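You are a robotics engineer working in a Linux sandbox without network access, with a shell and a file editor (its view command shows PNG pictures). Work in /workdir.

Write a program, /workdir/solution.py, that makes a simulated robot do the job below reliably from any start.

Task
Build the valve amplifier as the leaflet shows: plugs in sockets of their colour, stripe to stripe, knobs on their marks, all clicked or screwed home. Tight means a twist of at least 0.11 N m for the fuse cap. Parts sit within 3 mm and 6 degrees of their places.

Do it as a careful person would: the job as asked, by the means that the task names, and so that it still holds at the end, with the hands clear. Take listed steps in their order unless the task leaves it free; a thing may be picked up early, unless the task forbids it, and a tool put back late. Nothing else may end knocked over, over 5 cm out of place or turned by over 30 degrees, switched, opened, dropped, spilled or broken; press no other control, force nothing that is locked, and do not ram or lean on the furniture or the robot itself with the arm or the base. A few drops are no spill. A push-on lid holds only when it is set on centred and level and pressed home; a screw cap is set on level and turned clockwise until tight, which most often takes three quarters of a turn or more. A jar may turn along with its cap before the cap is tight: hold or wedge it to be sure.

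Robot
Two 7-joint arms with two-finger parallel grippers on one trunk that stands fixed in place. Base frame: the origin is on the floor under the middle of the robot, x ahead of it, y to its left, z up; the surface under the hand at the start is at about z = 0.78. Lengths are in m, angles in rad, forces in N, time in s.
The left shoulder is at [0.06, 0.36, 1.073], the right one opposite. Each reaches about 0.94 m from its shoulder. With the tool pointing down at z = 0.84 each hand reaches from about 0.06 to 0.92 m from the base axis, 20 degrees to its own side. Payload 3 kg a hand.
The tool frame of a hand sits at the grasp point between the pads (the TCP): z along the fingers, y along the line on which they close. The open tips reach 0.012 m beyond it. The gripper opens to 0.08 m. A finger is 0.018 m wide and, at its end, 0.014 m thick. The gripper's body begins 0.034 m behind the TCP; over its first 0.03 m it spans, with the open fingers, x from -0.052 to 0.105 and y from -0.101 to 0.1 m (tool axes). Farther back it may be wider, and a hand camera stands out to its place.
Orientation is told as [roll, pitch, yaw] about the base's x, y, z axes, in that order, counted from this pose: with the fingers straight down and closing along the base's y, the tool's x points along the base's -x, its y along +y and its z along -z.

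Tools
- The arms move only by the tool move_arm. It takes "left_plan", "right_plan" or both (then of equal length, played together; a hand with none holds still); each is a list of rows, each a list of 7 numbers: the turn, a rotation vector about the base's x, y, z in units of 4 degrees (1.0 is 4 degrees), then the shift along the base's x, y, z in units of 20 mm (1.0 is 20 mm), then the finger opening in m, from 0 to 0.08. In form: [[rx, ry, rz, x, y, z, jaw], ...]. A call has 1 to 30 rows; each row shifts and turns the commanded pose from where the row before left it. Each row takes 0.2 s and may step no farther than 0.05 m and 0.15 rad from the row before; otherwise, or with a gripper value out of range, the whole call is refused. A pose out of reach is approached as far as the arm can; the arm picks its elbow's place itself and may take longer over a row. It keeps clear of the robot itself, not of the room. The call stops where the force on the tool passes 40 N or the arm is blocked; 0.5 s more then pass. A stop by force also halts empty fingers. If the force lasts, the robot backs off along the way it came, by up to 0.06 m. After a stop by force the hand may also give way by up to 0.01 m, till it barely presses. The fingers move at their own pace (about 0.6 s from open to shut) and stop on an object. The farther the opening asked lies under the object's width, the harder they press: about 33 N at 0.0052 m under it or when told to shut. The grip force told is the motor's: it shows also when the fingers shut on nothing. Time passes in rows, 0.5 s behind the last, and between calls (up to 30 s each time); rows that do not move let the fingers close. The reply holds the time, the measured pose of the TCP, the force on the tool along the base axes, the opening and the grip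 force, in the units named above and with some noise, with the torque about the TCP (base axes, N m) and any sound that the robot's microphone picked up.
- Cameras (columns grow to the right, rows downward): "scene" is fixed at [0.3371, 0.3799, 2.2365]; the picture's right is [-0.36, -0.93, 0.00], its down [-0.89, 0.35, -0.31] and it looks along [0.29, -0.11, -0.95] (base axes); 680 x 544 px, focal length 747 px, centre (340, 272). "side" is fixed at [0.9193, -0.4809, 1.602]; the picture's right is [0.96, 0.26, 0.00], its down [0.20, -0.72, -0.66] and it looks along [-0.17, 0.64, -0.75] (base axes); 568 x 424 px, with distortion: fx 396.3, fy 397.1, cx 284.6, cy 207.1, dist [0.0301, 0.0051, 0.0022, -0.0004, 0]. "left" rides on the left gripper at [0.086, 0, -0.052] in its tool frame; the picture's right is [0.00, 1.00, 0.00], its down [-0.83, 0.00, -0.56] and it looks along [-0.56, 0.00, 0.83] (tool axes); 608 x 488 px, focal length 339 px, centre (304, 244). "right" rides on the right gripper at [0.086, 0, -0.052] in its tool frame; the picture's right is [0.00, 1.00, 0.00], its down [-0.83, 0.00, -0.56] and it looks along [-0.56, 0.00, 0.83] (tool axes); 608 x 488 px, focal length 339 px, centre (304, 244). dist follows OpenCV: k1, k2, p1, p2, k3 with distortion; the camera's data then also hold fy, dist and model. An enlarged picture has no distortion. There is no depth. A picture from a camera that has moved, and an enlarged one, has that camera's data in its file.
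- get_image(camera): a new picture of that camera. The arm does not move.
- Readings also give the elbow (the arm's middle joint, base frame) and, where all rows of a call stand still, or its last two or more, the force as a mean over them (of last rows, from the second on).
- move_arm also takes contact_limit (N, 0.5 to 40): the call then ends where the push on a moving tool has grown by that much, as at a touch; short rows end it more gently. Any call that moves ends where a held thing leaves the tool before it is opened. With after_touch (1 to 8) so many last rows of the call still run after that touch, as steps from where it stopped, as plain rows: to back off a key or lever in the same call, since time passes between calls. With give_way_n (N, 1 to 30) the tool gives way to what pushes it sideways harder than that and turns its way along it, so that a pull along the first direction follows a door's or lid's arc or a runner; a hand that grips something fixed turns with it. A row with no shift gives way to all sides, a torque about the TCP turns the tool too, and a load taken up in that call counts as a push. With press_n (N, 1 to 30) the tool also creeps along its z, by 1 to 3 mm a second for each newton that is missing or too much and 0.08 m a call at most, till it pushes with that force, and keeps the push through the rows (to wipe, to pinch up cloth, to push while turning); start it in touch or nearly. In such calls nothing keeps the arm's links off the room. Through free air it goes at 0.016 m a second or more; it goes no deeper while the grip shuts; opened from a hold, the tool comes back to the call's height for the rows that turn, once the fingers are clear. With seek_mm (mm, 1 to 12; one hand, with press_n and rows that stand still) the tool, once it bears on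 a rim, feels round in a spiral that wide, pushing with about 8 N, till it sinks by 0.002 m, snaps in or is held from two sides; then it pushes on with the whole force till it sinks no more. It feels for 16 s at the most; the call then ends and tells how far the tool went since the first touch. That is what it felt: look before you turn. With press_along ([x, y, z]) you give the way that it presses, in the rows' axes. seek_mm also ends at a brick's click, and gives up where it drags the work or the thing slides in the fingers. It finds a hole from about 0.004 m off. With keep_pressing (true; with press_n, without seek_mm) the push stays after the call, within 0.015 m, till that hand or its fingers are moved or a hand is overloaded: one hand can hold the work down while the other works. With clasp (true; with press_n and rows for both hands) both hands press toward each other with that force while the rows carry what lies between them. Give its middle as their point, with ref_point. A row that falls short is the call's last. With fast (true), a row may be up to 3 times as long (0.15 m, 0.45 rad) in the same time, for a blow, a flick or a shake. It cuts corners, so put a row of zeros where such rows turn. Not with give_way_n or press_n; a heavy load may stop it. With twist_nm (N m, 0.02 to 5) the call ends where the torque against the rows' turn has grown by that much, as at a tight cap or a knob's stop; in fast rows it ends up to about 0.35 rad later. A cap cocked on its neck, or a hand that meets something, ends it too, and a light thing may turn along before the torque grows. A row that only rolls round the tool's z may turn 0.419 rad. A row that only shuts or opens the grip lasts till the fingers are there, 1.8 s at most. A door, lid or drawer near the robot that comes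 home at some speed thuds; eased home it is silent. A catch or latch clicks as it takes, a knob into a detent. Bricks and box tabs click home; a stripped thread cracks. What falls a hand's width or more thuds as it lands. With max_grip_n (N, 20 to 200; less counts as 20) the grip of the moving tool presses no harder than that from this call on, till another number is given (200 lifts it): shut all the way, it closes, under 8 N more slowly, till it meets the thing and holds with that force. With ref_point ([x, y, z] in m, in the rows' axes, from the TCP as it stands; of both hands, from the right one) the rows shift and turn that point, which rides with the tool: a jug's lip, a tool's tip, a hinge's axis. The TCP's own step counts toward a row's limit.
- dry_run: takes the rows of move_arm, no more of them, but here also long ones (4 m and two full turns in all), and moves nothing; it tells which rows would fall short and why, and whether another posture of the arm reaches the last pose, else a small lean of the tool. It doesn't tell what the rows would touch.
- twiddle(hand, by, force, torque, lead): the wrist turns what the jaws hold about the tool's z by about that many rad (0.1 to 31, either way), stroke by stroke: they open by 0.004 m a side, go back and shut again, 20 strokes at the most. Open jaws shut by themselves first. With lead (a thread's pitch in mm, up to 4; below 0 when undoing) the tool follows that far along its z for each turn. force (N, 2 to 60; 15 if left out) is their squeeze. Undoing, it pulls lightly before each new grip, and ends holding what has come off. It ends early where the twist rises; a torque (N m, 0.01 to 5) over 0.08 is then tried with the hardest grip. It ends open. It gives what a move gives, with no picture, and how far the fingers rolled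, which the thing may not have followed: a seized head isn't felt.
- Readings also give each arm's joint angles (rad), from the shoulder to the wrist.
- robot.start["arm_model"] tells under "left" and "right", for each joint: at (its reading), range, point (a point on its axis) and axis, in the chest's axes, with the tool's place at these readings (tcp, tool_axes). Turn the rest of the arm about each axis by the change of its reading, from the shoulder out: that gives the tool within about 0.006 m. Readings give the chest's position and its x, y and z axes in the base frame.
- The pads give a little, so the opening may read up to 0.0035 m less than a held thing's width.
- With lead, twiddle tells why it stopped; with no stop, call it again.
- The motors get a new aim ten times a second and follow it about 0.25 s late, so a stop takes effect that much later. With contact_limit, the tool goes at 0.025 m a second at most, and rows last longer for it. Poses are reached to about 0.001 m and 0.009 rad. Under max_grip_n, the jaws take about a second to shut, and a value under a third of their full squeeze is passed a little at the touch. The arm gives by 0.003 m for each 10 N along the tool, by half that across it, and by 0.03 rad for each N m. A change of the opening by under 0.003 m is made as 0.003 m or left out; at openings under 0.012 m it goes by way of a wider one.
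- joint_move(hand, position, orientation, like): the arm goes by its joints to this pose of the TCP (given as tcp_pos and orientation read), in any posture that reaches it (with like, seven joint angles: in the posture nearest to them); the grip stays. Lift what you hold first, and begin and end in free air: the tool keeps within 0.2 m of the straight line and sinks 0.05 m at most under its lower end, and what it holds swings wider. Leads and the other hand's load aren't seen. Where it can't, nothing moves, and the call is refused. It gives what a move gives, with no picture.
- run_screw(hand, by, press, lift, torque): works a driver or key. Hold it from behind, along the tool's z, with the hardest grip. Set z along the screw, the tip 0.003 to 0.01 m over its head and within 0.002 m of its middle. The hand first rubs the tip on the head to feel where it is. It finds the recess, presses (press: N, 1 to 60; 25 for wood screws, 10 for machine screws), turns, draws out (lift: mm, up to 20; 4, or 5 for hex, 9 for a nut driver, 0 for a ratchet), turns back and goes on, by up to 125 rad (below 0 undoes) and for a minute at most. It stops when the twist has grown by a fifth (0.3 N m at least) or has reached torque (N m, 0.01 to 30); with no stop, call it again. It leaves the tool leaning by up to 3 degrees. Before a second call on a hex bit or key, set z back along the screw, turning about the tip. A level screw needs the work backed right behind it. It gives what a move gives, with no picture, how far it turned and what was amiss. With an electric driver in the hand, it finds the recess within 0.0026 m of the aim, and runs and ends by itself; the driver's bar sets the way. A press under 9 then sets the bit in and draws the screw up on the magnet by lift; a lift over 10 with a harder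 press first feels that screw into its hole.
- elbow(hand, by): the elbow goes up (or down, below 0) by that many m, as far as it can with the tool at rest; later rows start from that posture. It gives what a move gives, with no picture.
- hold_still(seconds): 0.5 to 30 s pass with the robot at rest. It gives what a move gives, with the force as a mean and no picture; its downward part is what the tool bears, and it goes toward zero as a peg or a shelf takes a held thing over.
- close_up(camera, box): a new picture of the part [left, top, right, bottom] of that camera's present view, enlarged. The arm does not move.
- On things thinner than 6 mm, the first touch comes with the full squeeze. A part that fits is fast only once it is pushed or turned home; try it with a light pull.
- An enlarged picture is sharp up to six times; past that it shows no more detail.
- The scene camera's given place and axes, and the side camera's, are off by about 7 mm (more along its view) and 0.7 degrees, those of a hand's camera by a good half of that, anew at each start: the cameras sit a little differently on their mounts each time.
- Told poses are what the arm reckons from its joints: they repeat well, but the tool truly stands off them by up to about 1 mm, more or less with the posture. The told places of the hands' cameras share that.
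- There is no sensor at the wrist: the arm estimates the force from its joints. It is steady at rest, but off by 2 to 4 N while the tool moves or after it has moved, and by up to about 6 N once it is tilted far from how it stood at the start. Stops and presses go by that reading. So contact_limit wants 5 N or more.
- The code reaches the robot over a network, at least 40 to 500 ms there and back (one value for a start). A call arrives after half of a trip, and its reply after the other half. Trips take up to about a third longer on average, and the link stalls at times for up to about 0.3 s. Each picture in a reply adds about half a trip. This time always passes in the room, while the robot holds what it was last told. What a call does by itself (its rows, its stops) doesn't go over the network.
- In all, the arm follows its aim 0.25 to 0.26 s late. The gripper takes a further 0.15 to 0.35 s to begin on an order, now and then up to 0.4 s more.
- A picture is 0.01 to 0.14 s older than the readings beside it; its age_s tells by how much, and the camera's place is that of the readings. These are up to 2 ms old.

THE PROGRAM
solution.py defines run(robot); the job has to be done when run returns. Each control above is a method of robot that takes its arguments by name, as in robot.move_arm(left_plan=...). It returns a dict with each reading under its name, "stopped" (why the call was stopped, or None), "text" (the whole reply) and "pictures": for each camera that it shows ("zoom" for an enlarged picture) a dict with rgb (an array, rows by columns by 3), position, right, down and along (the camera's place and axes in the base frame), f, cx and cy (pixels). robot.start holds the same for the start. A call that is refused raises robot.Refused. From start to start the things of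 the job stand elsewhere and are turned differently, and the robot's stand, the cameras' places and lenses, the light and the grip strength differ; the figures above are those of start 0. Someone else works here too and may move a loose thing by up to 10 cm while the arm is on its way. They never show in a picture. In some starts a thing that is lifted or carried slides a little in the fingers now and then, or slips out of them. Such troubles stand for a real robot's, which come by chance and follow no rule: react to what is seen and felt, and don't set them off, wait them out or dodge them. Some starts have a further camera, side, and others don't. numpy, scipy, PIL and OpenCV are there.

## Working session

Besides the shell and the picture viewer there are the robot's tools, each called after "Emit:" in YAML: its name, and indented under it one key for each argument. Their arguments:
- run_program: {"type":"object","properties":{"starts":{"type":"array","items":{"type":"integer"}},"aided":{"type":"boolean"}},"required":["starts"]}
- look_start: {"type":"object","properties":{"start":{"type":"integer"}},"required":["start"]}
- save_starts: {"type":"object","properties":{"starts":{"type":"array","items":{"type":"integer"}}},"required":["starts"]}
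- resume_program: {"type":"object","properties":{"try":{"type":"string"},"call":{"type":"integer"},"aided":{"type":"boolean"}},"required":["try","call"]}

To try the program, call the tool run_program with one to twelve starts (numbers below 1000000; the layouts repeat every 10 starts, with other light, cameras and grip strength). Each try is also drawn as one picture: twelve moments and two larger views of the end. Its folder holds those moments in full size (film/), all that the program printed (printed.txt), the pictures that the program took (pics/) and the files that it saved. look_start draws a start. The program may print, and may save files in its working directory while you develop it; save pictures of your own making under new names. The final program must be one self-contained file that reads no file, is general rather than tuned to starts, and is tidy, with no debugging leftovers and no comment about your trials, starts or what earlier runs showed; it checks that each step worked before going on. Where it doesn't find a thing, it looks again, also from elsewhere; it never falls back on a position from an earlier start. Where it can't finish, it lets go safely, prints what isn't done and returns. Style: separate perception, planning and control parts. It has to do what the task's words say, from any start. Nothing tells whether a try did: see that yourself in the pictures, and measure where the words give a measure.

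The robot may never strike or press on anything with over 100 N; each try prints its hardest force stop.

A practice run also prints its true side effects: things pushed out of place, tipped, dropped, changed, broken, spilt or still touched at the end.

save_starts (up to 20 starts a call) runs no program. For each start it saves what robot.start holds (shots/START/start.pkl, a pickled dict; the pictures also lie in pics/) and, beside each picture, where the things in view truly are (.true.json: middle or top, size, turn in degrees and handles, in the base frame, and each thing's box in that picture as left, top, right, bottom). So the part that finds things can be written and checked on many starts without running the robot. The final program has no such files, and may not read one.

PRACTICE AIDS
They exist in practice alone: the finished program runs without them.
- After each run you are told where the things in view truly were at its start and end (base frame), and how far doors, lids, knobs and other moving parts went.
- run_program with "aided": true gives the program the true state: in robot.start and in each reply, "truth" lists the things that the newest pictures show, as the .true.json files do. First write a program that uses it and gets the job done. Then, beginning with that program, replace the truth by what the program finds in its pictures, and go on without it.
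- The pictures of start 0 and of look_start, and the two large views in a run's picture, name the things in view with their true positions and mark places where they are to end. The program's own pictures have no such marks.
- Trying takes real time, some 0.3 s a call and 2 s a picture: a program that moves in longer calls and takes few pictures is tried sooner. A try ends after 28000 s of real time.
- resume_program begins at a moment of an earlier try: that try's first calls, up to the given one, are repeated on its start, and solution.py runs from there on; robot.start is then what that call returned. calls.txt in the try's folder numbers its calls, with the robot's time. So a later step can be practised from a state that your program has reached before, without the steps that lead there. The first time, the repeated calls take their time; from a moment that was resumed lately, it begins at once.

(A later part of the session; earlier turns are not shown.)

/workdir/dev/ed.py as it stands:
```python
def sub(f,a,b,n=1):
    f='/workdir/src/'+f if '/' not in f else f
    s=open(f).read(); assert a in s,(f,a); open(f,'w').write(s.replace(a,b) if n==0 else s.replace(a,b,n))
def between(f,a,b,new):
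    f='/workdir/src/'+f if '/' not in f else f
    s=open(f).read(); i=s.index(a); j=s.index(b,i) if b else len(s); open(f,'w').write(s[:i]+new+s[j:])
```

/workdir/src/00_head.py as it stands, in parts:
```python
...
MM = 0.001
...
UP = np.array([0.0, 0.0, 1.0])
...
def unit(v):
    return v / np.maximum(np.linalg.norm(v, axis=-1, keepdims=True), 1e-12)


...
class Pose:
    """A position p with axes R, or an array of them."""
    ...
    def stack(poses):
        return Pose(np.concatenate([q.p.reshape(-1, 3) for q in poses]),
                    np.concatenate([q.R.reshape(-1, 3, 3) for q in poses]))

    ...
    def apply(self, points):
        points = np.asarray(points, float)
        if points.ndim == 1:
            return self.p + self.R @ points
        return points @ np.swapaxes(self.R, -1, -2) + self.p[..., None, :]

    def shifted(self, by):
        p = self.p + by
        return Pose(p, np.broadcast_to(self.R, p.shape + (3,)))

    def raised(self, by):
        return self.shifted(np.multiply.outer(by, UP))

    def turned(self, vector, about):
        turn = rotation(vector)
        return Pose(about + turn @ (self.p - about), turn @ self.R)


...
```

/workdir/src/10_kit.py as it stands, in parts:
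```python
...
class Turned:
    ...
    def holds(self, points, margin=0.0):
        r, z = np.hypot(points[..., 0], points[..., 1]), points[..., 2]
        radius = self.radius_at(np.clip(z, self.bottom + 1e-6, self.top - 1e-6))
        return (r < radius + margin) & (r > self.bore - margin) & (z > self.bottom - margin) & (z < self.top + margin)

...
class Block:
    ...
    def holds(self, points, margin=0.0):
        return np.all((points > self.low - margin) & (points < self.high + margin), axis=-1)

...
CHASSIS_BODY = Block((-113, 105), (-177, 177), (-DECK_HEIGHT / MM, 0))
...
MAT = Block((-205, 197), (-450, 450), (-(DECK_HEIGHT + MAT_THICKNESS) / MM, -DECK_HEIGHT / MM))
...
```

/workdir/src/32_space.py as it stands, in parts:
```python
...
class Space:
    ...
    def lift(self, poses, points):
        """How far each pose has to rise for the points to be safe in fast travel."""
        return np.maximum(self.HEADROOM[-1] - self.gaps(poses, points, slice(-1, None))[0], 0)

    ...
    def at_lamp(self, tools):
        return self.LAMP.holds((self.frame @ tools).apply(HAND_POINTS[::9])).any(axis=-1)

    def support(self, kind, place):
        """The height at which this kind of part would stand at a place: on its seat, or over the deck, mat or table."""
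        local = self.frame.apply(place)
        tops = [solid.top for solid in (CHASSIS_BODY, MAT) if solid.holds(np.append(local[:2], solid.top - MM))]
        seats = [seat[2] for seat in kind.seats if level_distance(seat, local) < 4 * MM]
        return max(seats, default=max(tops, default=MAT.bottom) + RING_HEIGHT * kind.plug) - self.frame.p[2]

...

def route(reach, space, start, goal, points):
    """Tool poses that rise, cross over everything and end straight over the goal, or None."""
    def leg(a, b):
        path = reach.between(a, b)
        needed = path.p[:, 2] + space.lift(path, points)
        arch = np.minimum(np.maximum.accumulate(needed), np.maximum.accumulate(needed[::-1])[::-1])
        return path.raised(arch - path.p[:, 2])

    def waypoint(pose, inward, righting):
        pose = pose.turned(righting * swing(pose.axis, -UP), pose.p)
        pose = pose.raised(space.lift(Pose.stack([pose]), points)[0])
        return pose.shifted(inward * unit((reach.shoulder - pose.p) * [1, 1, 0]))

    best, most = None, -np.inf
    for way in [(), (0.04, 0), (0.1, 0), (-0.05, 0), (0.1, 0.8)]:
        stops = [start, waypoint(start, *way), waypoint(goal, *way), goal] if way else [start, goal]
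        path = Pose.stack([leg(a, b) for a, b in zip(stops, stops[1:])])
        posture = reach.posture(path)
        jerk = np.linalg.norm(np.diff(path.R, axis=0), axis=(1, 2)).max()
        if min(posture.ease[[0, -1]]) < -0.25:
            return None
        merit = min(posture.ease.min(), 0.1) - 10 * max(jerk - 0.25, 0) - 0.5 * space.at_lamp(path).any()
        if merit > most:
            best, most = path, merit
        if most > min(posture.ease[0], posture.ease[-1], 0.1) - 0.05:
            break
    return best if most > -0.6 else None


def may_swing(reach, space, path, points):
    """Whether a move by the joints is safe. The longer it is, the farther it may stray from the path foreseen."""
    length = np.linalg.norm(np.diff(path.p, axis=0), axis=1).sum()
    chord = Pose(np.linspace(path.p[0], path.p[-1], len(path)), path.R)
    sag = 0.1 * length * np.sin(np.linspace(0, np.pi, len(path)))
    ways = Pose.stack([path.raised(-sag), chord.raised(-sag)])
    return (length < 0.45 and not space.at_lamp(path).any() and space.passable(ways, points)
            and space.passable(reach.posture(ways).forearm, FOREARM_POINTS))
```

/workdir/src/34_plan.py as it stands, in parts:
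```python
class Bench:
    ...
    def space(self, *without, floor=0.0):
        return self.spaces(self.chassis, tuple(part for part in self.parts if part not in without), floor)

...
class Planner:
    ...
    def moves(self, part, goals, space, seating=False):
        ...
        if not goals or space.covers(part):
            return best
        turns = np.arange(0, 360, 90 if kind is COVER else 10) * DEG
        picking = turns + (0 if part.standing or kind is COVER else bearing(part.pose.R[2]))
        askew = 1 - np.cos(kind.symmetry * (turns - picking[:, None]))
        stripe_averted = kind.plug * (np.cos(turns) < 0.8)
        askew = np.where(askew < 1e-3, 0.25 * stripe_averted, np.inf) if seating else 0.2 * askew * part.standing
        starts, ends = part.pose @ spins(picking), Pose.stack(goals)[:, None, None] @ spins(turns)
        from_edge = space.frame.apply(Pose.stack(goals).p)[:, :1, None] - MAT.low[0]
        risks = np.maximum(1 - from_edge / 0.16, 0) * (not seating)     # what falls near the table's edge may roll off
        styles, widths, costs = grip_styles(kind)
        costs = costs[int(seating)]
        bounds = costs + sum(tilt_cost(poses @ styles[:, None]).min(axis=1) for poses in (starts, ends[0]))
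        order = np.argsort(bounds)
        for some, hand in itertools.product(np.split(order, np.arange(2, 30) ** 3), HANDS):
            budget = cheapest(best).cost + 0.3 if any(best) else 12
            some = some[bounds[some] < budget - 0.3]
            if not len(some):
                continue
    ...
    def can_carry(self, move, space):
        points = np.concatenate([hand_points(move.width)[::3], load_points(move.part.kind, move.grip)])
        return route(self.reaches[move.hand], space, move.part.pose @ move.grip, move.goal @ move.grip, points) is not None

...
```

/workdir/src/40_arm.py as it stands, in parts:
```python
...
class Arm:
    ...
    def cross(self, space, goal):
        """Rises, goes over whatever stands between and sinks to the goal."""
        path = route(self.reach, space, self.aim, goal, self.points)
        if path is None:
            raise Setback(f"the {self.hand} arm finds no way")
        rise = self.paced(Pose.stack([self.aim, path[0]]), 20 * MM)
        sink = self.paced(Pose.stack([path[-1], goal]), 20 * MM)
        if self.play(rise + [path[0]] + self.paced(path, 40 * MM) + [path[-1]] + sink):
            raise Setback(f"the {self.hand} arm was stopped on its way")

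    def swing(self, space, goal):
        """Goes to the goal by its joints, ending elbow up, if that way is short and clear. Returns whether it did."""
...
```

View /tmp/m.png

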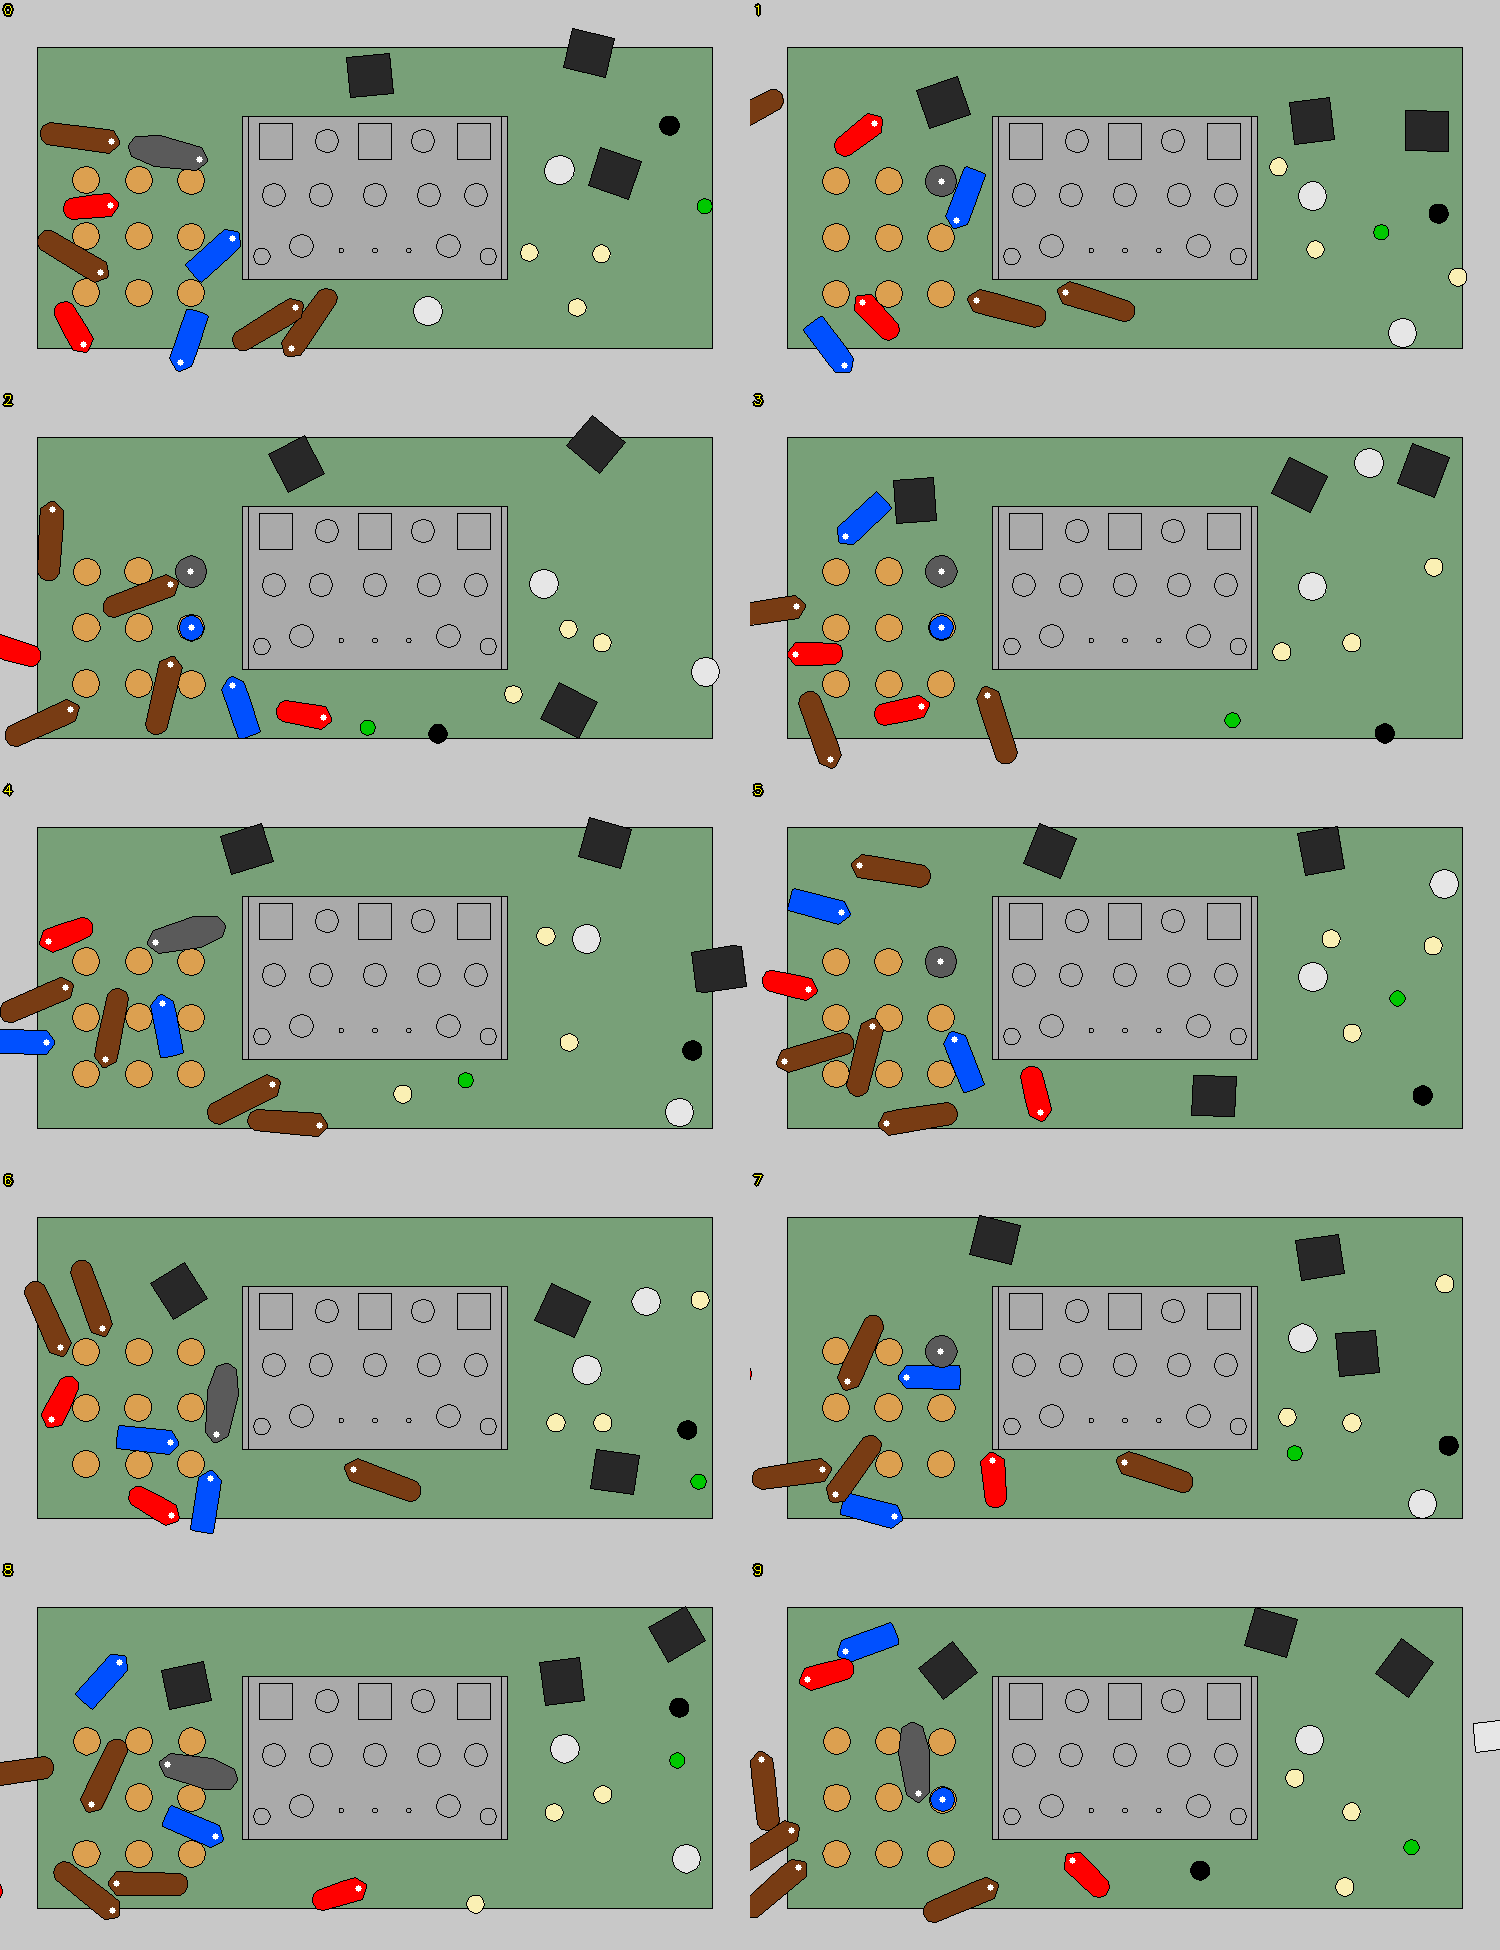

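```bash
cd /workdir/dev && python - <<'E'
from ed import *
between('32_space.py','def route(reach','def may_swing','''def route(reach, space, start, goal, points, loaded=False):
    """Tool poses that rise, cross over everything and end straight over the goal, or None.

    A load stays over the table, and is turned at that end of the way where a fall would do less harm.
    """
    def waypoint(pose, inward, righting):
        pose = pose.turned(righting * swing(pose.axis, -UP), pose.p)
        pose = pose.raised(space.lift(Pose.stack([pose]), points)[0])
        inward = min(inward, max(space.from_edge(pose.p) - 80 * MM, 0)) if loaded else inward
        return pose.shifted(inward * unit((reach.shoulder - pose.p) * [1, 1, 0]))

    def ways():
        safer, other = sorted((start, goal), key=lambda end: space.hazard(end.p))
        if loaded and space.hazard(other.p) > space.hazard(safer.p) + 0.2:
            yield [other.shifted((safer.p - other.p) * [1, 1, 0])]
        yield []
        for way in [(0.04, 0), (0.1, 0), (-0.05, 0), (0.1, 0.8)]:
            yield [waypoint(start, *way), waypoint(goal, *way)]

    best, most = None, -np.inf
    for way in ways():
        path = Pose.stack([reach.between(a, b) for a, b in zip([start, *way], [*way, goal])])
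        needed = path.p[:, 2] + space.lift(path, points)
        path = path.raised(np.minimum(np.maximum.accumulate(needed), np.maximum.accumulate(needed[::-1])[::-1]) - path.p[:, 2])
        posture = reach.posture(path)
        jerk = np.linalg.norm(np.diff(path.R, axis=0), axis=(1, 2)).max()
        if min(posture.ease[[0, -1]]) < -0.25:
            return None
        merit = min(posture.ease.min(), 0.1) - 10 * max(jerk - 0.25, 0) - 0.5 * space.at_lamp(path).any()
        if merit > most:
            best, most = path, merit
        if most > min(posture.ease[0], posture.ease[-1], 0.1) - 0.05:
            break
    return best if most > -0.6 else None


''')
sub('32_space.py','''    def support(self, kind, place):''','''    def from_edge(self, places):
        """How far places are behind the front edge of the mat, which is all but that of the table."""
        return self.frame.apply(places)[..., 0] - MAT.low[0]

    def hazard(self, places):
        """How bad a fall would be at these places: a part may roll off the table, or lodge on the deck."""
        on_deck = CHASSIS_BODY.holds(self.frame.apply(places) * [1, 1, 0], 1 * MM)
        return np.maximum(1 - self.from_edge(places) / 0.16, 0.5 * on_deck)

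    def support(self, kind, place):''')
sub('34_plan.py','''        from_edge = space.frame.apply(Pose.stack(goals).p)[:, :1, None] - MAT.low[0]
        risks = np.maximum(1 - from_edge / 0.16, 0) * (not seating)     # what falls near the table's edge may roll off
''','''        risks = space.hazard(Pose.stack(goals).p)[:, None, None] * (not seating)
''')
sub('34_plan.py',"move.goal @ move.grip, points) is not None","move.goal @ move.grip, points, True) is not None")
sub('40_arm.py',"self.aim, goal, self.points)\n        if path is None","self.aim, goal, self.points, bool(self.load))\n        if path is None")
E
grep -n "def may_swing" -B3 ../src/32_space.py; sed -n 412,432p ../runs/022_start36/log.txt | cut -c1-200; grep -n "no way" -m1 -B22 ../runs/022_start30/log.txt | cut -c1-200;  grep -n "force" -B4 -A3 ../runs/022_start34/log.txt | cut -c1-260 | head -30
```

```text
174-    return best if most > -0.6 else None
175-
176-
177:def may_swing(reach, space, path, points):
6701  2955 c1630   lower True [ 0.7 -0.1  1. ] [-0.3  0.1 -0.3] [1.8 3.2 2.7] 0.0196
6713  2957 c1632    ! move_arm heard: snap 
6713  2957 c1632   push True h0.2 [-7.5 -2.8 20.2]
6728  2961 c1636   SEATED #178 True d0.3/0.4 s0.72 M control knob ERR [-0.2  0.2  0.6] lean 0/0 yaw -0.0
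6731  2961 c1636 plan 3s control knob [ 0.657 -0.15   0.798] right -> 1 tilt 10/10 cost 0.8 grip [-0.  1. 23.]
6742  2967 c1638   confirm #179 True d0.2/-0.1 s0.71 M control knob ERR [ 0.4 -0.1  0.6] lean 0/0 yaw 0.1
6755  2975 c1640   lower False [ 0.2 -0.2 -0.5] [ 0.1 -0.1 -0.1] [-0.4  1.9  0.7] 0.0416
6758  2976 c1641   taken 0.0196 0.024 42.1
6766  2980 c1643   held #180 s0.59/0.60 d [-0.1  0.5  0.3] [-0.2 -0.1 -0. ] M ERR [-0.2 -0.2 -0.6] lean 0/0 yaw 0.2 prior ERR [-0.1 -0.8 -0.9] lean 0/0 yaw 0.2
6783  2986 c1646   lower True [0.6 0.4 0.3] [-0.  -0.1 -0.3] [0.7 1.6 1.4] 0.0196
6794  2988 c1648    ! move_arm heard: snap 
6794  2988 c1648   push True h-0.9 [-6.4 -4.6 22.6]
6808  2994 c1652   SEATED #181 True d0.4/-0.4 s0.68 M control knob ERR [-0.3  0.2  0.6] lean 0/0 yaw -0.0
6810  2994 c1652 plan 2s None
6810  2994 c1652 >>> Setback: no way was found to take a control knob.
6912  3046 c1695 search #182 20 36 15s
6955  3072 c1700 examine #183 2 OK from s0.43 control knob [ 0.699 -0.001  0.844] s0.66 M 1.00 
6956  3072 c1700 search #184 20 0 0s
6956  3072 c1700 surveyed: missing [] rings 9
6960  3072 c1700 plan 4s None
6960  3072 c1700 >>> Setback: no way was found to take a control knob.
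26- 650   338 c158   SEATED #11 True d0.6/0.6 s0.60 M transformer cover ERR [-0.1 -0.6  0.3] lean 0/0 yaw -1.0
27- 653   338 c158 plan 3s transformer cover [ 0.865 -0.064  0.812] right -> mat tilt 25/26 cost 4.4 grip [-1.  8. 43.]
28- 690   358 c164 examine #12 2 OK from s0.51 transformer cover [ 0.865 -0.063  0.814] s0.63 M 1.00 ERR [ 0.1 -0.3  0.3] lean 180/180
29- 692   358 c164 plan 2s transformer cover [ 0.927 -0.097  0.813] right -> 1 tilt 45/45 cost 4.7 grip [ -0. -16.  48.]
30- 704   366 c168 examine #13 2 OK from s0.52 transformer cover [ 0.928 -0.096  0.814] s0.65 M 1.00 ERR [ 0.5 -0.4  0.3] lean 0/0 yaw -0.3
31- 706   366 c168 plan 2s transformer cover [ 0.928 -0.096  0.814] right -> 1 tilt 45/45 cost 4.8 grip [ -0. -16.  48.]
32- 718   373 c170   confirm #14 True d0.8/0.1 s0.54 M transformer cover ERR [ 0.5 -0.4  0.3] lean 0/0 yaw -0.3
33- 727   379 c173   lower False [ 0.1 -0.2 -0.6] [-0.2  0.1 -0. ] [-0.7  0.8  1.6] 0.075
34- 731   381 c174   taken 0.058 0.057 39.8
35- 796   400 c179   held #15 s0.68/0.68 d [-0.  -0.9 -0.1] [-0.7  0.   0.1] M ERR [-0.2  0.6 -0.8] lean 1/0 yaw -0.1 prior ERR [-0.2  1.1 -0.7] lean 0/0 yaw -0.2
36- 817   407 c182   lower True [ 0.5  0.1 -0.7] [-0.2  0.  -0.1] [ 3.3  0.2 -0.3] 0.058
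37- 830   412 c186   SEATED #16 True d0.4/0.1 s0.62 M transformer cover ERR [-1.1 -0.6  0.3] lean 0/0 yaw 0.0
38- 846   420 c190 examine #17 2 OK from s0.63 transformer cover [ 0.865 -0.063  0.814] s0.68 M 1.00 ERR [ 0.  -0.1  0.5] lean 179/180
39- 847   420 c190 plan 0s valve shield [ 0.768 -0.057  0.815] right -> mat tilt 1/0 cost 0.0 grip [ 0.  0. 49.]
40- 861   427 c194 examine #18 2 OK from s0.50 valve shield [ 0.768 -0.058  0.816] s0.49 M 1.00 ERR [-0.3 -1.7  0.3] lean 0/0
41- 861   427 c194 plan 0s valve shield [ 0.768 -0.058  0.816] right -> mat tilt 0/0 cost 0.0 grip [ 0.  0. 49.]
42- 870   431 c196   confirm #19 True d0.8/-0.0 s0.59 M valve shield ERR [-0.3 -1.7  0.3] lean 0/0
43- 879   437 c199   lower False [-0.3  0.  -0.2] [-0.  -0.   0.1] [-1.5  0.   4.5] 0.056
44- 884   438 c200   taken 0.0383 0.038 40.1
45- 897   443 c202   held #20 s0.45/0.44 d [ 0.2 -0.2 -0.1] [-0.2 -0.5 -0. ] M ERR [-1.4 -0.1 -0. ] lean 1/0 prior ERR [-1.4 -0.   0.1] lean 0/0
46- 908   447 c204   lower True [-0.5  0.5  0.1] [-0.  -0.1 -0.2] [-1.3  0.8  1.9] 0.0383
47- 918   451 c207 plan 0s None
48: 918   451 c207 >>> Setback: no way was found to take a transformer cover.
168-3569  1662 c748   lower False [ 0.1 -0.1  0.5] [ 0.1 -0.2  0. ] [-0.5  1.   3.8] 0.049
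169-3574  1664 c749   taken 0.031 0.031 28.9
170-3591  1669 c751   held #80 s0.46/0.45 d [-0.2  0.7 -0.1] [0.4 0.  1.2] M ERR [-0.4 -0.4  1.8] lean 0/0 yaw 0.2 prior ERR [-0.2 -0.8  1.9] lean 0/0 yaw -0.9
171-3614  1674 c754   lower True [ 0.3 -0.9  5.1] [ 0.3 -0.1 -0.1] [-0.7  2.9 -1.4] 0.031
172:3636  1679 c757    ! move_arm heard: snap stopped in row 2 (left hand): the force on the tool passed its limit at 40 N (the readings are from after the stop); the commanded pose is now the mea
173-3636  1679 c757   push True h0.2 [-2.6  1.3  3.3]
174-3654  1684 c761   SEATED #81 True d0.3/0.3 s0.54 M rectifier valve ERR [-0.2  0.5  1.2] lean 0/0 yaw 0.9
175-3654  1684 c761 == step rectifier valve [] MB 634
```

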